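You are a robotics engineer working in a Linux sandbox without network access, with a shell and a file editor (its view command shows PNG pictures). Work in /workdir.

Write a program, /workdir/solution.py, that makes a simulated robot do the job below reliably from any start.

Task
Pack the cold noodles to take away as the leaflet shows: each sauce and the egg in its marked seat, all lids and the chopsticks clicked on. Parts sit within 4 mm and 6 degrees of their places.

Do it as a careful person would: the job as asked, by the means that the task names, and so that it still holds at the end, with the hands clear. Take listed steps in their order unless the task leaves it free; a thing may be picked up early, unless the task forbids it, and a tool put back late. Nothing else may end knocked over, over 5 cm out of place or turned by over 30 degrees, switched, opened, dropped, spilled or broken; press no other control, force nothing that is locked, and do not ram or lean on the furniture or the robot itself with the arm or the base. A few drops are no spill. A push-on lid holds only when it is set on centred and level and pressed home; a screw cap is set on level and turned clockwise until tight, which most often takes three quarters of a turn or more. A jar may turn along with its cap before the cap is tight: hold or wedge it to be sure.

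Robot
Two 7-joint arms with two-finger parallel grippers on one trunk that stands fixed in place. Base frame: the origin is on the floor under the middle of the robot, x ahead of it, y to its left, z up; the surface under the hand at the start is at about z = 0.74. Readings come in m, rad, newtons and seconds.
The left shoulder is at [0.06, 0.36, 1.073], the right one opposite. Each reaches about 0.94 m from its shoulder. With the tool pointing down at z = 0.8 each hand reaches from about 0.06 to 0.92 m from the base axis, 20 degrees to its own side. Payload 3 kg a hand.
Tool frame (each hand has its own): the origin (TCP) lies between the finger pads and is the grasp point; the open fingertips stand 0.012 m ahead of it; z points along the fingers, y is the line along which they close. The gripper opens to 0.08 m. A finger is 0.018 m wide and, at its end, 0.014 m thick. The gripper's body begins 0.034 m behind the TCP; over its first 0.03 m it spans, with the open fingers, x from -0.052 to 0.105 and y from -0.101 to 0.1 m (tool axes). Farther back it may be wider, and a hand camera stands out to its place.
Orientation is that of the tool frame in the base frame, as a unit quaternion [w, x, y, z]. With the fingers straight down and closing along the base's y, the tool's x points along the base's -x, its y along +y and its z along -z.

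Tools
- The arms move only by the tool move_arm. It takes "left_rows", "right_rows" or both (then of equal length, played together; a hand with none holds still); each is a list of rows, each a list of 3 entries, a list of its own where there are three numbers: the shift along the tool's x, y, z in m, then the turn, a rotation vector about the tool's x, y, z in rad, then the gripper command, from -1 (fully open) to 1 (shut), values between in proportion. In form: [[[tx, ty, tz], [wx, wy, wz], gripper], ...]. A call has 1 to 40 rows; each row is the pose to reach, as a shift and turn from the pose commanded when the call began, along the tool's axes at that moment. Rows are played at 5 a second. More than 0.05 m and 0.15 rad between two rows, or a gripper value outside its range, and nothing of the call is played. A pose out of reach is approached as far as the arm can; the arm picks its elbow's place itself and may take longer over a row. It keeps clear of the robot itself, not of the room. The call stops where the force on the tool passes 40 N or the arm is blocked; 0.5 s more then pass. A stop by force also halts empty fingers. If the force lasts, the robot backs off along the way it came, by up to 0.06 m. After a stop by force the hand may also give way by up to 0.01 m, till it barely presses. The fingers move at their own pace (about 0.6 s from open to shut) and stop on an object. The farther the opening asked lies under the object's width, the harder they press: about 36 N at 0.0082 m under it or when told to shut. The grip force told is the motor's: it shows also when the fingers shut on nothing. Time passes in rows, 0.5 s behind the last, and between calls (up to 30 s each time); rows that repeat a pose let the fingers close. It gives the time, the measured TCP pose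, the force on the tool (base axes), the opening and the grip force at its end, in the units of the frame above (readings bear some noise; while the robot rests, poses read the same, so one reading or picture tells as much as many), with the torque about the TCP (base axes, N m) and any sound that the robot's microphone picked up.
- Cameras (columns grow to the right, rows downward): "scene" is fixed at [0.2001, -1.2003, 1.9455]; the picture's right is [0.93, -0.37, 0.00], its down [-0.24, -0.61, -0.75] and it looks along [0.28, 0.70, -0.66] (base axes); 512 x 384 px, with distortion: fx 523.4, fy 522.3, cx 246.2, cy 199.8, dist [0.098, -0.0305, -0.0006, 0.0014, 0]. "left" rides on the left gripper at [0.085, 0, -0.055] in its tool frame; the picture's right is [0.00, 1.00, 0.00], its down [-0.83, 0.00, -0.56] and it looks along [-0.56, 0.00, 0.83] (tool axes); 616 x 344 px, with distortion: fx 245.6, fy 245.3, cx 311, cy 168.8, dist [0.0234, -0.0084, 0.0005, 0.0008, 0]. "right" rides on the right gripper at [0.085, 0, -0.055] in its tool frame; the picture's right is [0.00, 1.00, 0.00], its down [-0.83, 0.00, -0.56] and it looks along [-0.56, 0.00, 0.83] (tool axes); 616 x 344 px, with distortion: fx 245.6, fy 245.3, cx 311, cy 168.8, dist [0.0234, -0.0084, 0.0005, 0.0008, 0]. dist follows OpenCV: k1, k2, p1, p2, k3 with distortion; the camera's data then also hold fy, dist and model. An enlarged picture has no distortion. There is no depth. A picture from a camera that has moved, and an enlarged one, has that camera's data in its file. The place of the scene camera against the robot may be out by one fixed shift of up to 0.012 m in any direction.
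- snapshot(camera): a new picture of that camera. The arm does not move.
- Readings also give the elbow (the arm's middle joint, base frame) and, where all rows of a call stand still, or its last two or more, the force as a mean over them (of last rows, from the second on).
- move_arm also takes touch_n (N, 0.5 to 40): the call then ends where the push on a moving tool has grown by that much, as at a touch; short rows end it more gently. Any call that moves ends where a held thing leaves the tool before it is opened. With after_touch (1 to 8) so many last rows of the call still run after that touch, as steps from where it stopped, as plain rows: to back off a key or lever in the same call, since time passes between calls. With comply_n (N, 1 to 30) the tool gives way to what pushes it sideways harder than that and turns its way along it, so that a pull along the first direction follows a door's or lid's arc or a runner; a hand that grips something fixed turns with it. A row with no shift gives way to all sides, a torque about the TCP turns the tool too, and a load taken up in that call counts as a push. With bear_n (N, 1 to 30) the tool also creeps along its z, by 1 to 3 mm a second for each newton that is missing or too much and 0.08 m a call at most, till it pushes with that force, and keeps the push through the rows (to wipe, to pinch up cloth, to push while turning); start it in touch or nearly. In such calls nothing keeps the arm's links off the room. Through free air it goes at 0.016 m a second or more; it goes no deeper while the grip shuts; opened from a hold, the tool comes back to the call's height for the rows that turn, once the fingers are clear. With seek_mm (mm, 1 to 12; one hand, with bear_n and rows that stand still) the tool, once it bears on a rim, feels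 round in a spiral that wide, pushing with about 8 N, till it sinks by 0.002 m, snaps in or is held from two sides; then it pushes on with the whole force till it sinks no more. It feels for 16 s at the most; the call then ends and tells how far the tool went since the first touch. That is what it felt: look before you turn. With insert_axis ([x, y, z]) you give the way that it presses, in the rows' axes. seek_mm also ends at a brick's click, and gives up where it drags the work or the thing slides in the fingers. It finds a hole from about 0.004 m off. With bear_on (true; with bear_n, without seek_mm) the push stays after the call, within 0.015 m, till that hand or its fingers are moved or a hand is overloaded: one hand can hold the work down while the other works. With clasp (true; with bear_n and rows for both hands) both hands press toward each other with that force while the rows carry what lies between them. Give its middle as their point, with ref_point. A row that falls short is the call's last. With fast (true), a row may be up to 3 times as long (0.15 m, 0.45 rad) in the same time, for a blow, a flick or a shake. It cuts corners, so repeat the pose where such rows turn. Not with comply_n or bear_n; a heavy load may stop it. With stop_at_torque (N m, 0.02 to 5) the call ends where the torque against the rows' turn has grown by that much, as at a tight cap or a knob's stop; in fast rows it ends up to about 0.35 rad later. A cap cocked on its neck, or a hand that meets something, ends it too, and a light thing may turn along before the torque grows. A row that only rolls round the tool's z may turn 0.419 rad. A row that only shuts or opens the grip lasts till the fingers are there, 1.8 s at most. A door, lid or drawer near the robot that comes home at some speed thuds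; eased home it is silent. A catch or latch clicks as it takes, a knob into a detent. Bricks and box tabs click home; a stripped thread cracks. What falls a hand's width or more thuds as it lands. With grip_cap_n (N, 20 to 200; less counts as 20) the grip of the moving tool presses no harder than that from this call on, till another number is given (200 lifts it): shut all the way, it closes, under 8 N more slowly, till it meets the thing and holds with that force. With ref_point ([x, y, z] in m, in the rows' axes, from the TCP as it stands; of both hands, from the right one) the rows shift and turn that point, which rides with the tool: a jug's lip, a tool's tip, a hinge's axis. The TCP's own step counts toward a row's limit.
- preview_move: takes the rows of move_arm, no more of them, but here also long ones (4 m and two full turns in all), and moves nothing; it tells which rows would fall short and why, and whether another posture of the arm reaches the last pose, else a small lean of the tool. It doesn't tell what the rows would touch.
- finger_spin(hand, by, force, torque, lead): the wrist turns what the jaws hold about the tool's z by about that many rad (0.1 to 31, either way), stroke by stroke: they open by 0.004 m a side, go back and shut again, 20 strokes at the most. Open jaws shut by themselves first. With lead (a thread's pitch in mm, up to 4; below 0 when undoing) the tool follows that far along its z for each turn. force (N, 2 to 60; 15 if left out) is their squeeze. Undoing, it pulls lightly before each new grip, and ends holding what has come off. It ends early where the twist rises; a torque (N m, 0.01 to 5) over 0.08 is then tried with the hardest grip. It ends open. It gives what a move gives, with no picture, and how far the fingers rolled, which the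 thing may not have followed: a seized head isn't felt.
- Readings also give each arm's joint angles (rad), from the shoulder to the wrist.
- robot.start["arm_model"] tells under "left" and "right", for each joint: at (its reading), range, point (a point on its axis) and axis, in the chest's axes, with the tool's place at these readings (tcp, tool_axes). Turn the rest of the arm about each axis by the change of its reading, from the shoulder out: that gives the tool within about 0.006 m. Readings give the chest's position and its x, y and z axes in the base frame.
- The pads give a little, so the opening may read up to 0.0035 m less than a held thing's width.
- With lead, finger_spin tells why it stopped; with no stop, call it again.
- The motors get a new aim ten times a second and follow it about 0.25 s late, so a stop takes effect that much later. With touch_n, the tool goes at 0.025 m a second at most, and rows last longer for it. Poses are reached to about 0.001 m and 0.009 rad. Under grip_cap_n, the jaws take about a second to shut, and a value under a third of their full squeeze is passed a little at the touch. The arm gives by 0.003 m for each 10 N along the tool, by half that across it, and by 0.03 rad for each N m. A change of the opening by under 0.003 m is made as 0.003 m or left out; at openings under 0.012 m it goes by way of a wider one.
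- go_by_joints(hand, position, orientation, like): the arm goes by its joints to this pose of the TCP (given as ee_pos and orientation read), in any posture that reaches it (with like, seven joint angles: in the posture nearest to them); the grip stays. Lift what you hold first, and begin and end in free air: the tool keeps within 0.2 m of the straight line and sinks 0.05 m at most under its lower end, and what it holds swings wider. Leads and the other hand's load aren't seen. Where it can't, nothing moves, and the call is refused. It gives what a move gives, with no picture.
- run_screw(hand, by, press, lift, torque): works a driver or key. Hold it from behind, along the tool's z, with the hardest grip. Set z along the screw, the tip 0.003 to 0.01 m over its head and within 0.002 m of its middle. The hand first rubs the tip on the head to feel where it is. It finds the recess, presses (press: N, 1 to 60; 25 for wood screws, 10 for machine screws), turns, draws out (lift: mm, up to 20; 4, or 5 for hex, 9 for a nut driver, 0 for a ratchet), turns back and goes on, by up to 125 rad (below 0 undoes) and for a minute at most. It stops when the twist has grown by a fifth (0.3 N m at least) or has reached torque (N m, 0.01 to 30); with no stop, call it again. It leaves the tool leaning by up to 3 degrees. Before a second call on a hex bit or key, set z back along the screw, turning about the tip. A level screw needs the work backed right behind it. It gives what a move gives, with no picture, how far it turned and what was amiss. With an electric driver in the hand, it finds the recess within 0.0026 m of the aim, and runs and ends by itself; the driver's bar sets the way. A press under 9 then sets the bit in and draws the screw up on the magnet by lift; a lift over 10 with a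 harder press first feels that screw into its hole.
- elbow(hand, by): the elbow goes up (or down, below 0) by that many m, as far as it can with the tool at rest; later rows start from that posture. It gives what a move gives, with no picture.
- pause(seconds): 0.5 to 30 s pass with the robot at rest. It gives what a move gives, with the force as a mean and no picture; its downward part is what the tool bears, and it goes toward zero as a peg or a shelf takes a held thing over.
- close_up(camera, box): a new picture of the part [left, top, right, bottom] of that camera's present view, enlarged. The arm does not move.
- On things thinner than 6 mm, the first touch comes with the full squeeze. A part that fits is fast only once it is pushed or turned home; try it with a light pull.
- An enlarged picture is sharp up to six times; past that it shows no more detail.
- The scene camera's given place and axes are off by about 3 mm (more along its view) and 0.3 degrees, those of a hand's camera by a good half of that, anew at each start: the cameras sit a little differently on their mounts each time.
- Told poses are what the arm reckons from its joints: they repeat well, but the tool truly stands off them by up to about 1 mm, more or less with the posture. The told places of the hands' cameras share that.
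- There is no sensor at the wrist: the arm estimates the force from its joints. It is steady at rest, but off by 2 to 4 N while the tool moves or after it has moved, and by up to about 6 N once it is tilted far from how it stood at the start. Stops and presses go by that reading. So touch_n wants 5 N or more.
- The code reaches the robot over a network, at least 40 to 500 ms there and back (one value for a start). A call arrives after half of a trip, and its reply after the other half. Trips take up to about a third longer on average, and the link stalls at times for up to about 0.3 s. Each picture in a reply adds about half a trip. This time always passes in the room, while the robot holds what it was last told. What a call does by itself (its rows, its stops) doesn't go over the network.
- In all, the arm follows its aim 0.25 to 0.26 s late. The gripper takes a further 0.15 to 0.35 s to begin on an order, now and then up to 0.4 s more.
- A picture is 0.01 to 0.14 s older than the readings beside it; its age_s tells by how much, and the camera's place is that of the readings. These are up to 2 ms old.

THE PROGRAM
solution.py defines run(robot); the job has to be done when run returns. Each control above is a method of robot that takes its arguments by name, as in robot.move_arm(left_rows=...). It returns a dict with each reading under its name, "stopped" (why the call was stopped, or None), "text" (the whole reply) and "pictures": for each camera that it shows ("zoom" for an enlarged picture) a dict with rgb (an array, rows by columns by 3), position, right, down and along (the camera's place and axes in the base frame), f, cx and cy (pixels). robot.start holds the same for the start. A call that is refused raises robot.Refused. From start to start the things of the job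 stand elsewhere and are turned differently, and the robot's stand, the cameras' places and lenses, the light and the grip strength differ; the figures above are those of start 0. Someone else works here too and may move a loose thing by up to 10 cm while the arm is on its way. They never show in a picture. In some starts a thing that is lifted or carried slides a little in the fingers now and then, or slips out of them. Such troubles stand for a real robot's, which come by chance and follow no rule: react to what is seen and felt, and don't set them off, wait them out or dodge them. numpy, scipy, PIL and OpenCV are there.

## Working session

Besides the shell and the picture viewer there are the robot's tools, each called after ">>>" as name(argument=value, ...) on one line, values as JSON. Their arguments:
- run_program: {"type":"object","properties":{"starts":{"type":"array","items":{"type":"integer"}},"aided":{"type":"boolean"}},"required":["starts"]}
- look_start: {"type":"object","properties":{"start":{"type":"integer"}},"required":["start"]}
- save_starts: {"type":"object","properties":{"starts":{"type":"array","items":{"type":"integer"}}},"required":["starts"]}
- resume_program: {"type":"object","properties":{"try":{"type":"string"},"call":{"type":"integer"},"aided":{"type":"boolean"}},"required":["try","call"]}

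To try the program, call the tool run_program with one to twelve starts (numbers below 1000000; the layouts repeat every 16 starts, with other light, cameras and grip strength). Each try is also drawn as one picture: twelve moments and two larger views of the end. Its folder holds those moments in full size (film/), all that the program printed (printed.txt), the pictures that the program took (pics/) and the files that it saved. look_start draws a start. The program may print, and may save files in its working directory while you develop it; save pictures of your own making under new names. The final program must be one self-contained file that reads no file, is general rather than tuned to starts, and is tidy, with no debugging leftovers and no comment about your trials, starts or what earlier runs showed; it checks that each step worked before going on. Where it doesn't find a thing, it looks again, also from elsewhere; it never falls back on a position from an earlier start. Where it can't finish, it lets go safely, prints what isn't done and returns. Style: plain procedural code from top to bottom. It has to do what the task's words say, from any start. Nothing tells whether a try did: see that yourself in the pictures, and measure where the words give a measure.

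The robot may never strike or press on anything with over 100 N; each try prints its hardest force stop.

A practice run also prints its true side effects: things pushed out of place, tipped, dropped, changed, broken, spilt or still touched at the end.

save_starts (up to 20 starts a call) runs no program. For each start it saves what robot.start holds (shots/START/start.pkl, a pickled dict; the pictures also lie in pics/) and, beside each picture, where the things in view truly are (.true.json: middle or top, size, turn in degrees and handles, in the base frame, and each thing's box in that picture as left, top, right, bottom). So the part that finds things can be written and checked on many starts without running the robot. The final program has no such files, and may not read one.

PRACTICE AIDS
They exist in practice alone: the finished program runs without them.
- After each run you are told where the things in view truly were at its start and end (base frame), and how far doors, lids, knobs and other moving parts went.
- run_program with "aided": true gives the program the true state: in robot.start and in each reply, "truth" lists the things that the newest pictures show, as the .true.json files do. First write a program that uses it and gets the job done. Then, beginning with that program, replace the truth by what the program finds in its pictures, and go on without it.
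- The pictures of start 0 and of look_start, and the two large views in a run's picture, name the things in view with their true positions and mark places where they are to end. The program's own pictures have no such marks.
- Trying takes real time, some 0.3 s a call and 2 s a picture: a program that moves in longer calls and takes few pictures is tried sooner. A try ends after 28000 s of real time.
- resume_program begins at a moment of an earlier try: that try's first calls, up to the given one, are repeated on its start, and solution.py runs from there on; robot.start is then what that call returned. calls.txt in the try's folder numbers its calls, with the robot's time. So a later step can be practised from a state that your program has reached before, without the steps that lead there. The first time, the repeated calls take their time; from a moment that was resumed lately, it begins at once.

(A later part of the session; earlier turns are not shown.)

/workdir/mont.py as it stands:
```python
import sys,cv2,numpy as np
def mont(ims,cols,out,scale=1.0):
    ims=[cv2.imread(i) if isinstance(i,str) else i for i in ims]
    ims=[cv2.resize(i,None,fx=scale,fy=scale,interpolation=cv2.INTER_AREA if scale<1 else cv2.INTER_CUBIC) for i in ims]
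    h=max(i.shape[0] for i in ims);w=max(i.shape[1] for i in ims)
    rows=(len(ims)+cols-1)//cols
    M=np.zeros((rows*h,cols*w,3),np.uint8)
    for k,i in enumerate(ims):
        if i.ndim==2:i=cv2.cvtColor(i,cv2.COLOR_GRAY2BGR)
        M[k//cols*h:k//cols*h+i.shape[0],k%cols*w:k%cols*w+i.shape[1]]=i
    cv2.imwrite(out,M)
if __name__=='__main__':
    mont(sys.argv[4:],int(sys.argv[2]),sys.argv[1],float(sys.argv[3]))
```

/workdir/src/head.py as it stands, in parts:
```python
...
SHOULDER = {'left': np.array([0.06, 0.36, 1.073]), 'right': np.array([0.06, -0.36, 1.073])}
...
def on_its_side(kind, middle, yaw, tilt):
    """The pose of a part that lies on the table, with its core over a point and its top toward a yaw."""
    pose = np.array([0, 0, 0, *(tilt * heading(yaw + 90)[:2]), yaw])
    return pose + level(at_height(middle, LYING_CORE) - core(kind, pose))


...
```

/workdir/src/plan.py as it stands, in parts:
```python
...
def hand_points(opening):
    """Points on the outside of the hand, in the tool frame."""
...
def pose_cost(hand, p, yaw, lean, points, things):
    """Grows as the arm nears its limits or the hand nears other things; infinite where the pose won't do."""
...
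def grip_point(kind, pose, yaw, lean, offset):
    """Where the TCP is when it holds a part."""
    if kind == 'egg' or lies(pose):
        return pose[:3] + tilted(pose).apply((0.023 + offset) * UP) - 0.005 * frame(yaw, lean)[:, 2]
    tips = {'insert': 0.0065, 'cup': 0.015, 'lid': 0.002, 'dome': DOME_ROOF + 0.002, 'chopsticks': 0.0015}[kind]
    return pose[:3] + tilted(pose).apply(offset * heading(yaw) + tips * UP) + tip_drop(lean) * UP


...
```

>>> run_program(starts=[80,82,84,85,86,88,73,74], aided=true)

```text
start 80: the program ran to its end; ended at 365 s after 181 calls; force stops 0; side effects: togo egg on the floor; picture: runs/037_start80/film.png
truly, at the start (base frame, m): takeaway bowl middle [0.752, 0.051, 0.771], turned -103.0 degrees; sauce insert middle [0.695, 0.259, 0.748], turned -88.0 degrees; chilli oil cup middle [0.787, -0.208, 0.755], turned -102.0 degrees; vinegar cup middle [0.694, -0.293, 0.755], turned -62.0 degrees; sesame paste cup middle [0.729, -0.102, 0.755], turned -100.0 degrees; tea egg middle [0.804, -0.086, 0.771], turned -90.0 degrees; cup lid middle [0.595, -0.081, 0.744], turned -89.0 degrees; cup lid middle [0.59, -0.163, 0.744], turned -81.0 degrees; cup lid middle [0.611, -0.277, 0.744], turned -118.0 degrees; dome lid middle [0.872, 0.302, 0.775], turned -85.0 degrees; chopstick pack middle [0.593, 0.057, 0.757], turned -105.0 degrees; chopstick rest middle [0.592, 0.052, 0.746], turned -105.0 degrees; egg stand middle [0.804, -0.086, 0.747], turned -90.0 degrees
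truly, at the end (base frame, m): takeaway bowl middle [0.752, 0.051, 0.771], turned -103.0 degrees; sauce insert middle [0.751, 0.052, 0.8], turned -93.0 degrees; chilli oil cup middle [0.782, 0.08, 0.811], turned -18.0 degrees; vinegar cup middle [0.778, 0.021, 0.811], turned 58.0 degrees; sesame paste cup middle [0.724, 0.084, 0.811], turned -111.0 degrees; cup lid middle [0.595, -0.081, 0.744], turned -89.0 degrees; cup lid middle [0.59, -0.163, 0.744], turned -81.0 degrees; cup lid middle [0.611, -0.277, 0.744], turned -118.0 degrees; dome lid middle [0.872, 0.302, 0.775], turned -85.0 degrees; chopstick pack middle [0.593, 0.057, 0.757], turned -105.0 degrees
packed 4 t=364 cpu=37 | ins1.4 chi0.2 vin1.1 ses1.4 !!egg1456.0 dz-804 t102 !!dom278.2 dz-57 y8 !!cho371.3 dz-102 y-20 | topple vin [ 0.72 -0.27] dir 330; survey(vinegar)@54; topple egg [ 0.74 -0.12] dir 263; survey(egg)@111; sits(egg)@137; sits(egg)@156; pick_up(egg)@163; survey(egg)@163; thud@171; slip@171; thud@172

start 82: the program ran to its end; ended at 328 s after 157 calls; force stops 0; side effects: none; picture: runs/037_start82/film.png
truly, at the start (base frame, m): takeaway bowl middle [0.789, 0.053, 0.771], turned -101.0 degrees; sauce insert middle [0.636, 0.282, 0.748], turned -100.0 degrees; chilli oil cup middle [0.691, -0.18, 0.755], turned -66.0 degrees; vinegar cup middle [0.714, -0.281, 0.755], turned -103.0 degrees; sesame paste cup middle [0.745, -0.089, 0.755], turned -82.0 degrees; tea egg middle [0.813, -0.168, 0.771], turned -75.0 degrees; cup lid middle [0.63, -0.098, 0.744], turned -83.0 degrees; cup lid middle [0.577, -0.174, 0.744], turned -80.0 degrees; cup lid middle [0.633, -0.307, 0.744], turned -129.0 degrees; dome lid middle [0.834, 0.289, 0.775], turned -97.0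 degrees; chopstick pack middle [0.571, 0.063, 0.757], turned -92.0 degrees; chopstick rest middle [0.571, 0.058, 0.746], turned -92.0 degrees; egg stand middle [0.813, -0.168, 0.747], turned -75.0 degrees
truly, at the end (base frame, m): takeaway bowl middle [0.789, 0.053, 0.771], turned -101.0 degrees; sauce insert middle [0.79, 0.053, 0.8], turned -90.0 degrees; chilli oil cup middle [0.82, 0.082, 0.811], turned -10.0 degrees; vinegar cup middle [0.819, 0.024, 0.811], turned 52.0 degrees; sesame paste cup middle [0.76, 0.083, 0.811], turned -10.0 degrees; tea egg middle [0.875, -0.151, 0.76], turned 29.0 degrees; cup lid middle [0.63, -0.098, 0.744], turned -83.0 degrees; cup lid middle [0.577, -0.174, 0.744], turned -80.0 degrees; cup lid middle [0.633, -0.307, 0.744], turned -129.0 degrees; dome lid middle [0.834, 0.289, 0.775], turned -97.0 degrees; chopstick pack middle [0.571, 0.063, 0.757], turned -92.0 degrees
packed 4 t=328 cpu=72 | ins1.0 chi0.8 vin1.0 ses0.4 !!egg208.7 dz-63 t84 !!dom240.3 dz-57 y-7 !!cho346.8 dz-102 y5 | topple vin [ 0.68 -0.26] dir 140; survey(vinegar)@55; topple egg [ 0.88 -0.16] dir 143; survey(egg)@109; nograsp egg; go_over(egg)@123; survey(egg)@123; nograsp egg; go_over(egg)@127; survey(egg)@127; nograsp egg; go_over(egg)@131; survey(egg)@131; nograsp egg; go_over(egg)@135; survey(egg)@135; nograsp egg; go_over(egg)@139; survey(egg)@139; nograsp egg; go_over(egg)@143; survey(egg)@143; nograsp egg; go_over(egg)@147; survey(egg)@147; nograsp egg; go_over(egg)@149; survey(egg)@149

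start 84: the program ran to its end; ended at 288 s after 134 calls; force stops 0; side effects: none; picture: runs/037_start84/film.png
truly, at the start (base frame, m): takeaway bowl middle [0.79, 0.034, 0.771], turned -87.0 degrees; sauce insert middle [0.64, 0.261, 0.748], turned -97.0 degrees; chilli oil cup middle [0.686, -0.165, 0.755], turned -103.0 degrees; vinegar cup middle [0.789, -0.262, 0.755], turned -68.0 degrees; sesame paste cup middle [0.731, -0.092, 0.755], turned -81.0 degrees; tea egg middle [0.806, -0.167, 0.771], turned -93.0 degrees; cup lid middle [0.597, -0.082, 0.744], turned -89.0 degrees; cup lid middle [0.606, -0.185, 0.744], turned -86.0 degrees; cup lid middle [0.689, -0.292, 0.744], turned -109.0 degrees; dome lid middle [0.831, 0.317, 0.775], turned -95.0 degrees; chopstick pack middle [0.607, 0.056, 0.757], turned -86.0 degrees; chopstick rest middle [0.608, 0.051, 0.746], turned -86.0 degrees; egg stand middle [0.806, -0.167, 0.747], turned -93.0 degrees
truly, at the end (base frame, m): takeaway bowl middle [0.79, 0.034, 0.771], turned -87.0 degrees; cup lid middle [0.597, -0.082, 0.744], turned -89.0 degrees; cup lid middle [0.606, -0.185, 0.744], turned -86.0 degrees; cup lid middle [0.663, -0.367, 0.744], turned -108.0 degrees; dome lid middle [0.831, 0.317, 0.775], turned -95.0 degrees; chopstick pack middle [0.607, 0.056, 0.757], turned -86.0 degrees
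packed 5 t=286 cpu=20 | ins0.0 chi1.3 vin0.4 ses1.5 egg1.7 !!dom286.0 dz-57 y-5 !!cho343.9 dz-102 y9 | topple vin [ 0.78 -0.26] dir 170; survey(vinegar)@54; topple egg [ 0.75 -0.14] dir 226; survey(egg)@110

start 85: the program ran to its end; ended at 339 s after 151 calls; force stops 0; side effects: none; picture: runs/037_start85/film.png
truly, at the start (base frame, m): takeaway bowl middle [0.742, 0.063, 0.771], turned -112.0 degrees; sauce insert middle [0.644, 0.274, 0.748], turned -93.0 degrees; chilli oil cup middle [0.69, -0.185, 0.755], turned -88.0 degrees; vinegar cup middle [0.738, -0.295, 0.755], turned -102.0 degrees; sesame paste cup middle [0.712, -0.099, 0.755], turned -94.0 degrees; tea egg middle [0.794, -0.091, 0.771], turned -74.0 degrees; cup lid middle [0.575, -0.09, 0.744], turned -94.0 degrees; cup lid middle [0.598, -0.183, 0.744], turned -97.0 degrees; cup lid middle [0.611, -0.272, 0.744], turned -58.0 degrees; dome lid middle [0.831, 0.269, 0.775], turned -91.0 degrees; chopstick pack middle [0.601, 0.055, 0.757], turned -90.0 degrees; chopstick rest middle [0.601, 0.05, 0.746], turned -90.0 degrees; egg stand middle [0.794, -0.091, 0.747], turned -74.0 degrees
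truly, at the end (base frame, m): takeaway bowl middle [0.742, 0.063, 0.771], turned -112.0 degrees; sauce insert middle [0.741, 0.063, 0.8], turned -90.0 degrees; chilli oil cup middle [0.77, 0.093, 0.811], turned -40.0 degrees; vinegar cup middle [0.77, 0.033, 0.811], turned 8.0 degrees; sesame paste cup middle [0.711, 0.094, 0.811], turned -111.0 degrees; tea egg middle [0.713, 0.033, 0.823], turned 149.0 degrees; cup lid middle [0.575, -0.09, 0.744], turned -94.0 degrees; cup lid middle [0.598, -0.183, 0.744], turned -97.0 degrees; cup lid middle [0.611, -0.272, 0.744], turned -58.0 degrees; dome lid middle [0.831, 0.269, 0.775], turned -91.0 degrees; chopstick pack middle [0.601, 0.055, 0.757], turned -90.0 degrees
packed 5 t=338 cpu=44 | ins1.0 chi0.8 vin0.8 ses1.3 egg1.7 !!dom224.4 dz-57 !!cho314.2 dz-102 | topple vin [ 0.76 -0.29] dir 247; survey(vinegar)@54; topple egg [ 0.76 -0.15] dir 291; survey(egg)@108; go_over(egg)@123; survey(egg)@123

start 86: the program ran to its end; ended at 372 s after 139 calls; force stops 0; side effects: none; picture: runs/037_start86/film.png
truly, at the start (base frame, m): takeaway bowl middle [0.732, 0.04, 0.771], turned -91.0 degrees; sauce insert middle [0.644, 0.275, 0.748], turned -81.0 degrees; chilli oil cup middle [0.719, -0.167, 0.755], turned -114.0 degrees; vinegar cup middle [0.816, -0.282, 0.755], turned -80.0 degrees; sesame paste cup middle [0.73, -0.084, 0.755], turned -100.0 degrees; tea egg middle [0.863, -0.125, 0.771], turned -86.0 degrees; cup lid middle [0.578, -0.083, 0.744], turned -100.0 degrees; cup lid middle [0.587, -0.177, 0.744], turned -78.0 degrees; cup lid middle [0.647, -0.307, 0.744], turned -83.0 degrees; dome lid middle [0.829, 0.271, 0.775], turned -85.0 degrees; chopstick pack middle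 [0.603, 0.065, 0.757], turned -90.0 degrees; chopstick rest middle [0.603, 0.06, 0.746], turned -90.0 degrees
truly, at the end (base frame, m): takeaway bowl middle [0.732, 0.04, 0.771], turned -91.0 degrees; sauce insert middle [0.731, 0.04, 0.8], turned -90.0 degrees; chilli oil cup middle [0.761, 0.07, 0.811], turned -75.0 degrees; vinegar cup middle [0.872, -0.442, 0.755], turned -179.0 degrees; sesame paste cup middle [0.73, -0.084, 0.755], turned -100.0 degrees; tea egg middle [0.863, -0.125, 0.771], turned -86.0 degrees; cup lid middle [0.578, -0.083, 0.744], turned -100.0 degrees; cup lid middle [0.587, -0.177, 0.744], turned -78.0 degrees; cup lid middle [0.647, -0.307, 0.744], turned -83.0 degrees; dome lid middle [0.829, 0.271, 0.775], turned -85.0 degrees; chopstick pack middle [0.603, 0.065, 0.757], turned -90.0 degrees
packed 2 t=372 cpu=117 | ins1.0 chi0.4 !!vin465.8 dz-56 t180 !!ses156.4 dz-56 !!egg210.8 dz-52 !!dom250.5 dz-57 y5 !!cho305.8 dz-102 y-5 | thud@49; slip@49; topple vin [ 0.84 -0.31] dir 238; survey(vinegar)@53; go_over(vinegar)@60; survey(vinegar)@60; go_over(vinegar)@68; survey(vinegar)@68; nograsp vinegar; go_over(vinegar)@80; survey(vinegar)@80; go_over(vinegar)@88; survey(vinegar)@88; go_over(vinegar)@96; survey(vinegar)@96; go_over(vinegar)@104; survey(vinegar)@104; go_over(vinegar)@112; survey(vinegar)@112; go_over(vinegar)@129; survey(vinegar)@129

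start 88: the program ran to its end; ended at 371 s after 167 calls; force stops 0; side effects: none; picture: runs/037_start88/film.png
truly, at the start (base frame, m): takeaway bowl middle [0.761, 0.045, 0.771], turned -101.0 degrees; sauce insert middle [0.659, 0.268, 0.748], turned -67.0 degrees; chilli oil cup middle [0.726, -0.16, 0.755], turned -98.0 degrees; vinegar cup middle [0.782, -0.236, 0.755], turned -61.0 degrees; sesame paste cup middle [0.739, -0.091, 0.755], turned -89.0 degrees; tea egg middle [0.815, -0.126, 0.771], turned -88.0 degrees; cup lid middle [0.588, -0.089, 0.744], turned -95.0 degrees; cup lid middle [0.642, -0.18, 0.744], turned -73.0 degrees; cup lid middle [0.633, -0.279, 0.744], turned -86.0 degrees; dome lid middle [0.864, 0.294, 0.775], turned -77.0 degrees; chopstick pack middle [0.594, 0.059, 0.757], turned -99.0 degrees; chopstick rest middle [0.593, 0.055, 0.746], turned -99.0 degrees; egg stand middle [0.815, -0.126, 0.747], turned -88.0 degrees
truly, at the end (base frame, m): takeaway bowl middle [0.761, 0.045, 0.771], turned -101.0 degrees; sauce insert middle [0.761, 0.046, 0.8], turned -90.0 degrees; chilli oil cup middle [0.791, 0.077, 0.811], turned 163.0 degrees; vinegar cup middle [0.79, 0.017, 0.811], turned 97.0 degrees; sesame paste cup middle [0.731, 0.077, 0.811], turned 152.0 degrees; tea egg middle [0.832, -0.183, 0.76], turned -1.0 degrees; cup lid middle [0.588, -0.089, 0.744], turned -95.0 degrees; cup lid middle [0.642, -0.18, 0.744], turned -73.0 degrees; cup lid middle [0.633, -0.279, 0.744], turned -86.0 degrees; dome lid middle [0.864, 0.294, 0.775], turned -77.0 degrees; chopstick pack middle [0.594, 0.059, 0.757], turned -99.0 degrees
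packed 4 t=371 cpu=90 | ins1.0 chi1.3 vin1.0 ses1.3 !!egg223.3 dz-63 t84 !!dom269.5 dz-57 y13 !!cho357.9 dz-102 y-22 | topple chi [ 0.71 -0.19] dir 292; survey(chilli)@37; nograsp chilli; go_over(chilli)@40; survey(chilli)@40; slip@60; set_down(chilli)@60; survey(chilli)@60; topple egg [ 0.83 -0.19] dir 109; survey(egg)@128; nograsp egg; go_over(egg)@133; survey(egg)@133; nograsp egg; go_over(egg)@137; survey(egg)@137; nograsp egg; go_over(egg)@141; survey(egg)@141; nograsp egg; go_over(egg)@145; survey(egg)@145; nograsp egg; go_over(egg)@149; survey(egg)@149; nograsp egg; go_over(egg)@153; survey(egg)@153; nograsp egg; go_over(egg)@157; survey(egg)@157; nograsp egg; go_over(egg)@161; survey(egg)@161

start 73: the program ran to its end; ended at 585 s after 267 calls; force stops 0; side effects: none; picture: runs/037_start73/film.png
truly, at the start (base frame, m): takeaway bowl middle [0.775, 0.078, 0.771], turned -85.0 degrees; sauce insert middle [0.641, 0.285, 0.748], turned -77.0 degrees; chilli oil cup middle [0.775, -0.178, 0.755], turned -103.0 degrees; vinegar cup middle [0.76, -0.256, 0.755], turned -77.0 degrees; sesame paste cup middle [0.694, -0.076, 0.755], turned -102.0 degrees; tea egg middle [0.801, -0.087, 0.771], turned -104.0 degrees; cup lid middle [0.607, -0.088, 0.744], turned -70.0 degrees; cup lid middle [0.599, -0.165, 0.744], turned -84.0 degrees; cup lid middle [0.68, -0.321, 0.744], turned -77.0 degrees; dome lid middle [0.841, 0.3, 0.775], turned -87.0 degrees; chopstick pack middle [0.605, 0.066, 0.757], turned -99.0 degrees; chopstick rest middle [0.604, 0.061, 0.746], turned -99.0 degrees; egg stand middle [0.801, -0.087, 0.747], turned -104.0 degrees
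truly, at the end (base frame, m): takeaway bowl middle [0.775, 0.078, 0.771], turned -85.0 degrees; sauce insert middle [0.776, 0.078, 0.8], turned -90.0 degrees; chilli oil cup middle [0.806, 0.108, 0.811], turned 0.0 degrees; vinegar cup middle [0.806, 0.049, 0.811], turned 61.0 degrees; sesame paste cup middle [0.746, 0.106, 0.811], turned -142.0 degrees; tea egg middle [0.618, 0.299, 0.759], turned -123.0 degrees; cup lid middle [0.607, -0.088, 0.744], turned -70.0 degrees; cup lid middle [0.599, -0.165, 0.744], turned -84.0 degrees; cup lid middle [0.68, -0.321, 0.744], turned -77.0 degrees; dome lid middle [0.841, 0.3, 0.775], turned -87.0 degrees; chopstick pack middle [0.605, 0.066, 0.757], turned -99.0 degrees
packed 4 t=584 cpu=69 | ins1.0 chi0.4 vin0.8 ses1.7 !!egg281.6 dz-64 t102 !!dom231.6 dz-57 y3 !!cho332.3 dz-102 y-12 | topple vin [ 0.75 -0.24] dir 209; survey(vinegar)@53; topple egg [ 0.76 -0.13] dir 315; survey(egg)@111; go_over(egg)@124; survey(egg)@124; survey(egg)@144; survey(egg)@160; set_down(egg)@184; survey(egg)@191; survey(egg)@215; survey(egg)@231; survey(egg)@247; go_over(egg)@259; survey(egg)@259

start 74: the program ran to its end; ended at 564 s after 265 calls; force stops 0; side effects: none; picture: runs/037_start74/film.png
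truly, at the start (base frame, m): takeaway bowl middle [0.778, 0.06, 0.771], turned -89.0 degrees; sauce insert middle [0.666, 0.293, 0.748], turned -105.0 degrees; chilli oil cup middle [0.701, -0.154, 0.755], turned -93.0 degrees; vinegar cup middle [0.722, -0.237, 0.755], turned -103.0 degrees; sesame paste cup middle [0.756, -0.059, 0.755], turned -90.0 degrees; tea egg middle [0.8, -0.143, 0.771], turned -63.0 degrees; cup lid middle [0.628, -0.097, 0.744], turned -86.0 degrees; cup lid middle [0.597, -0.184, 0.744], turned -95.0 degrees; cup lid middle [0.595, -0.291, 0.744], turned -115.0 degrees; dome lid middle [0.871, 0.297, 0.775], turned -75.0 degrees; chopstick pack middle [0.63, 0.06, 0.757], turned -102.0 degrees; chopstick rest middle [0.629, 0.055, 0.746], turned -102.0 degrees; egg stand middle [0.8, -0.143, 0.747], turned -63.0 degrees
truly, at the end (base frame, m): takeaway bowl middle [0.778, 0.06, 0.771], turned -89.0 degrees; sauce insert middle [0.778, 0.061, 0.8], turned -90.0 degrees; chilli oil cup middle [0.808, 0.091, 0.811], turned -37.0 degrees; vinegar cup middle [0.809, 0.031, 0.811], turned 81.0 degrees; tea egg middle [0.618, 0.3, 0.76], turned 100.0 degrees; cup lid middle [0.628, -0.097, 0.744], turned -86.0 degrees; cup lid middle [0.597, -0.184, 0.744], turned -95.0 degrees; cup lid middle [0.595, -0.291, 0.744], turned -115.0 degrees; dome lid middle [0.871, 0.297, 0.775], turned -75.0 degrees; chopstick pack middle [0.63, 0.06, 0.757], turned -102.0 degrees
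packed 4 t=564 cpu=83 | ins1.0 chi0.4 vin1.3 ses0.8 !!egg298.6 dz-63 t84 !!dom254.6 dz-57 y15 !!cho338.0 dz-102 y-27 | topple vin [ 0.71 -0.22] dir 228; survey(vinegar)@54; topple egg [ 0.72 -0.15] dir 4; survey(egg)@111; go_over(egg)@123; survey(egg)@123; survey(egg)@146; survey(egg)@168; slip@185; survey(egg)@185; thud@208; slip@208; survey(egg)@208; go_over(egg)@220; survey(egg)@220; survey(egg)@244; go_over(egg)@257; survey(egg)@257
```

```bash
cd /workdir && for s in 80 73 74 85; do echo "## $s"; awk '/NOTE topple egg/{f=1} f' runs/037_start$s/log.txt | grep -E "grasp|locate|survey egg|sits|>>|fingers 0.037" | sed -E "s/'goal': \[([0-9.]+), ([-0-9.]+),[^]]*\], 'offset': [0-9.]+, 'wide': [0-9.]+/\1,\2/; s/ +/ /g; s/dyaw 0.0//" | cut -c1-150 | head -26; done
```

```text
## 80
 survey egg [ 0.74 -0.11 0.765 101.979 -2.087 -91.172] err [-0.2 26.2 33.4]  tilt 102/102
 grasp egg {'cost': 4.85, 'hand': 'left', 0.64,0.3, 'take': [88.83, 35.0], 'put': [0.0, 35.0]}
 locate egg [ 0.7434 -0.1085 0.7578 83.3532 -10.4042 -97.1149] err [ 3.4 27.5 25.8]  tilt 84/102
 grasp egg {'cost': 2.6, 'hand': 'right', 0.72,0.02, 'take': [-97.11, 45.0], 'put': [-50.0, -39.0]}
 locate egg [ 0.7423 -0.108 0.7578 83.851 -5.0011 -93.4132] err [ 2.3 28. 25.8]  tilt 84/102
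 locate egg [ 0.7421 -0.1083 0.7578 83.8706 -4.6601 -93.1802] err [ 2.1 27.7 25.8]  tilt 84/102
 fingers 0.0370 0.039 8.0
 locate insert [ 0.7506 0.0513 0.7923 0. 0. -90.1107] err [-0.4 0.3 0.3] dyaw -0.1 tilt 0/0
 look 25 sits_in_place right call 137 t 279.4
 locate egg [0.7238 0.0184 0.7942 0. 0. 0. ] err [-3.2 3.4 0.2]  tilt 0/36
 sits egg False [ 2.9 -3.3 -1.8 0. 0. 0. ]
NOTE sits(egg)@137
 grasp egg {'cost': 1.01, 'hand': 'left', 0.72,0.02, 'take': [-134, 5], 'put': [-134, 5]}
 locate egg [0.7259 0.0192 0.7941 0. 0. 0. ] err [-1.1 4.2 0.1]  tilt 0/36
 locate egg [0.7258 0.0193 0.7943 0. 0. 0. ] err [-1.2 4.3 0.3]  tilt 0/36
 fingers 0.0370 0.0499 25.1
 locate insert [ 0.7521 0.0507 0.7918 0. 0. -90.0911] err [ 1.1 -0.3 -0.2] dyaw -0.1 tilt 0/0
 look 29 sits_in_place left call 156 t 313.9
 locate egg None [([0.72, 0.018, 0.865], 61)]
 sits egg False [0. 0. 0. 0. 0. 0.]
NOTE sits(egg)@156
 grasp egg {'cost': 0.86, 'hand': 'left', 0.72,0.02, 'take': [-134, 5], 'put': [-134, 5]}
 locate egg [0.7227 0.0232 0.7959 0. 0. 0. ] err [-2.3 5.2 4.9]  tilt 0/69
 locate egg [0.7223 0.024 0.7961 0. 0. 0. ] err [-2.7 6. 5.1]  tilt 0/69
 >> call 163 323.2 stopped in row 5 (left hand): the force on the tool changed by as much as was asked; the commanded pose now lies on the row's line,
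 >> call 171 346.1 heard: thud
## 73
 survey egg [ 0.741 -0.14 0.765 14.695 100.936 -8.283] err [-26.6 4. 33.4]  tilt 102/102
 grasp egg {'cost': 4.52, 'hand': 'left', 0.64,0.3, 'take': [-188.28, 35.0], 'put': [0.0, 35.0]}
 locate egg [ 0.75 -0.1223 0.7578 64.9928 53.216 -50.6894] err [-18. 21.7 25.8]  tilt 84/102
 grasp egg {'cost': 4.73, 'hand': 'right', 0.75,0.05, 'take': [129.31, -30.0], 'put': [134.0, 54.0]}
 locate egg [ 0.7503 -0.1272 0.7654 70.456 73.756 -43.6891] err [-17.7 16.8 33.4]  tilt 102/102
 survey egg [ 0.747 -0.129 0.765 64.749 78.814 -39.405] err [-21.2 14.7 33.4]  tilt 102/102
 grasp egg {'cost': 4.38, 'hand': 'left', 0.64,0.3, 'take': [-219.4, 30.0], 'put': [0.0, 30.0]}
 locate egg [ 0.7498 -0.1262 0.7654 73.041 71.197 -45.7325] err [-18.2 17.8 33.4]  tilt 102/102
 locate egg [ 0.7498 -0.1258 0.7654 74.398 69.7777 -46.8355] err [-18.2 18.2 33.4]  tilt 102/102
 fingers 0.0370 0.0387 12.9
 survey egg [ 0.646 0.296 0.765 -14.032 -101.03 172.093] err [26.7 -5.5 33.4]  tilt 102/102
 grasp egg {'cost': 4.14, 'hand': 'left', 0.64,0.3, 'take': [-7.91, 20.0], 'put': [0.0, 20.0]}
 locate egg [ 0.6442 0.3001 0.7654 -2.8422 -101.9604 178.4032] err [25.2 -0.9 33.4]  tilt 102/102
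 locate egg [ 0.6442 0.2998 0.7654 -2.0658 -101.9791 178.8395] err [25.2 -1.2 33.4]  tilt 102/102
 fingers 0.0370 0.0387 12.2
 survey egg [ 0.646 0.3 0.758 2.468 -83.964 -178.316] err [26.5 0.4 25.8]  tilt 84/102
 grasp egg {'cost': 2.74, 'hand': 'right', 0.75,0.05, 'take': [181.68, 50.0], 'put': [50.0, -34.0]}
 locate egg [ 0.6476 0.2995 0.7578 -1.085 -83.993 179.2599] err [28.6 -0.5 25.8]  tilt 84/102
 locate egg [ 0.6484 0.3013 0.7578 4.3488 -83.8874 -177.0324] err [29.4 1.3 25.8]  tilt 84/102
 fingers 0.0370 0.0389 12.4
 locate insert None [([0.776, 0.078, 0.8], 0)]
 locate insert None [([0.776, 0.078, 0.8], 0)]
 locate insert None [([0.776, 0.078, 0.8], 0)]
 survey egg [ 0.646 0.295 0.765 -12.88 -101.184 172.746] err [26.7 -4.6 33.4]  tilt 102/102
 grasp egg {'cost': 4.14, 'hand': 'left', 0.64,0.3, 'take': [-7.25, 20.0], 'put': [0.0, 20.0]}
 locate egg [ 0.6442 0.3003 0.7654 0.2982 -101.9996 -179.8325] err [25.2 0.3 33.4]  tilt 102/102
## 74
 survey egg [ 0.71 -0.14 0.765 8.352 101.658 -4.697] err [-26.8 3.9 33.4]  tilt 102/102
 grasp egg {'cost': 4.15, 'hand': 'left', 0.64,0.3, 'take': [-184.7, 25.0], 'put': [0.0, 25.0]}
 locate egg [ 0.709 -0.1443 0.7578 -0.9721 83.9944 0.6631] err [-28. -0.3 25.8]  tilt 84/102
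 grasp egg {'cost': 4.19, 'hand': 'left', 0.64,0.3, 'take': [-179.34, 30.0], 'put': [0.0, 30.0]}
 locate egg [ 0.7113 -0.143 0.7654 3.9013 101.9254 -2.192 ] err [-25.7 1. 33.4]  tilt 102/102
 survey egg [ 0.711 -0.143 0.765 10.505 101.458 -5.912] err [-25.6 1.1 33.4]  tilt 102/102
 grasp egg {'cost': 4.19, 'hand': 'left', 0.64,0.3, 'take': [-185.91, 30.0], 'put': [0.0, 30.0]}
 locate egg [ 0.7093 -0.1442 0.7578 -1.0559 83.9934 0.7202] err [-27.7 -0.2 25.8]  tilt 84/102
 grasp egg {'cost': 4.2, 'hand': 'left', 0.64,0.3, 'take': [-179.28, 30.0], 'put': [0.0, 30.0]}
 locate egg [ 0.7092 -0.1439 0.7578 -0.8272 83.9959 0.5642] err [-27.8 0.1 25.8]  tilt 84/102
 locate egg [ 0.7092 -0.1434 0.7578 0.5566 83.9982 -0.3796] err [-27.8 0.6 25.8]  tilt 84/102
 fingers 0.0370 0.0391 7.6
 survey egg [ 0.589 0.293 0.758 -13.455 82.915 9.217] err [-27.6 -7.5 25.8]  tilt 84/102
 grasp egg {'cost': 1.52, 'hand': 'left', 0.75,0.03, 'take': [-170.78, -25.0], 'put': [-134.0, 59.0]}
 locate egg [ 0.6452 0.2989 0.7654 -2.8809 -101.9593 178.3815] err [28.2 -1.1 33.4]  tilt 102/102
 grasp egg {'cost': 4.14, 'hand': 'left', 0.64,0.3, 'take': [-1.62, 20.0], 'put': [0.0, 20.0]}
 locate egg [ 0.6421 0.2983 0.7654 -4.0108 -101.9211 177.7465] err [25.1 -1.7 33.4]  tilt 102/102
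 locate egg [ 0.6422 0.2985 0.7654 -4.6253 -101.8951 177.4009] err [25.2 -1.5 33.4]  tilt 102/102
 fingers 0.0370 0.0389 9.6
 >> call 166 351.9 stopped in row 6 (left hand): the force on the tool changed by as much as was asked; the commanded pose now lies on the row's line,
 survey egg [ 0.59 0.293 0.758 -11.589 83.197 7.93 ] err [-27.7 -6.9 25.8]  tilt 84/102
 grasp egg {'cost': 1.52, 'hand': 'left', 0.75,0.03, 'take': [-172.07, -25.0], 'put': [-134.0, 59.0]}
 locate egg [ 0.6458 0.3013 0.7654 4.0279 -101.9204 -177.7368] err [27.8 1.3 33.4]  tilt 102/102
 grasp egg {'cost': 4.14, 'hand': 'left', 0.64,0.3, 'take': [2.26, 20.0], 'put': [0.0, 20.0]}
 locate egg [ 0.6433 0.2993 0.7654 -2.462 -101.9703 178.6169] err [25.3 -0.7 33.4]  tilt 102/102
 locate egg [ 0.6432 0.2993 0.7654 -1.9342 -101.9817 178.9134] err [25.2 -0.7 33.4]  tilt 102/102
## 85
 survey egg [ 0.774 -0.184 0.765 -94.654 -38.009 111.878] err [ 10. -23.7 32.4]  tilt 102/84
 grasp egg {'cost': 7.4, 'hand': 'right', 0.71,0.03, 'take': [111.88, 45.0], 'put': [46.0, -57.0]}
 locate egg [ 0.7552 -0.1359 0.7654 95.8855 34.7846 -70.0606] err [-8.8 24.1 32.4]  tilt 102/84
 grasp egg {'cost': 5.08, 'hand': 'left', 0.64,0.3, 'take': [109.94, 45.0], 'put': [0.0, 45.0]}
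 locate egg [ 0.7544 -0.1353 0.7578 78.439 30.0553 -69.0348] err [-9.6 24.7 24.8]  tilt 84/84
 survey egg [ 0.752 -0.135 0.758 77.724 31.86 -67.711] err [-12.5 25.2 24.8]  tilt 84/84
 grasp egg {'cost': 2.53, 'hand': 'right', 0.71,0.03, 'take': [-67.71, 45.0], 'put': [-46.0, -39.0]}
 locate egg [ 0.7532 -0.1345 0.7578 77.7211 31.8658 -67.7063] err [-10.8 25.5 24.8]  tilt 84/84
 locate egg [ 0.7534 -0.1343 0.7578 78.0893 30.9524 -68.378 ] err [-10.6 25.7 24.8]  tilt 84/84
 fingers 0.0370 0.0389 9.0
 locate insert [ 0.741 0.0629 0.7918 0. 0. -89.786 ] err [ 0. -0.1 -0.2] dyaw 0.2 tilt 0/0
 look 29 sits_in_place right call 146 t 332.2
 locate egg [0.712 0.0345 0.7965 0. 0. 0. ] err [-1. 1.5 0.5]  tilt 0/0
 sits egg True [0.6 1.4 0.5 0. 0. 0. ]
```

```bash
cd /workdir && cat > k12.py <<'E'
from dat2 import *
pts=hand_points(.058); T=np.array([[9,9,.01,0.]])
for hand in SHOULDER:
  for x in (.62,.68):
    for y in (-.3,-.15,.15,.3):
        row=[]
        for dr in range(90,271,30):
            pose=on_its_side('egg',np.array([x,y,0]),dr,84)
            c=min(pose_cost(hand,grip_point('egg',pose,yw,-30,.003),yw,-30,pts,T) for yw in dr+180+np.array([-720,-360,0]))
            row.append('%4.1f'%c)
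        print(hand,x,'%5.2f'%y,*row)
E
python k12.py
```

```text
left 0.62 -0.30  inf  0.2  0.4  inf  inf  inf  inf
left 0.62 -0.15  0.0  5.5  5.6  0.1  0.2  inf  inf
left 0.62  0.15  0.0  6.1  6.1  inf  inf  inf  inf
left 0.62  0.30  0.0  6.1  6.1  inf  inf  inf  inf
left 0.68 -0.30  inf  inf  inf  inf  inf  inf  inf
left 0.68 -0.15  0.0  0.2  5.4  0.1  0.2  inf  inf
left 0.68  0.15  0.0  6.1  6.1  inf  0.6  inf  inf
left 0.68  0.30  0.0  0.1  6.1  inf  inf  inf  inf
right 0.62 -0.30  inf  inf  inf  inf  6.1  6.1  0.0
right 0.62 -0.15  inf  inf  inf  inf  6.1  6.1  0.0
right 0.62  0.15  inf  inf  0.2  0.1  5.6  5.5  0.0
right 0.62  0.30  inf  inf  inf  inf  0.4  0.2  inf
right 0.68 -0.30  inf  inf  inf  inf  6.1  0.1  0.0
right 0.68 -0.15  inf  inf  0.6  inf  6.1  6.1  0.0
right 0.68  0.15  inf  inf  0.2  0.1  5.4  0.2  0.0
right 0.68  0.30  inf  inf  inf  inf  inf  inf  inf
```

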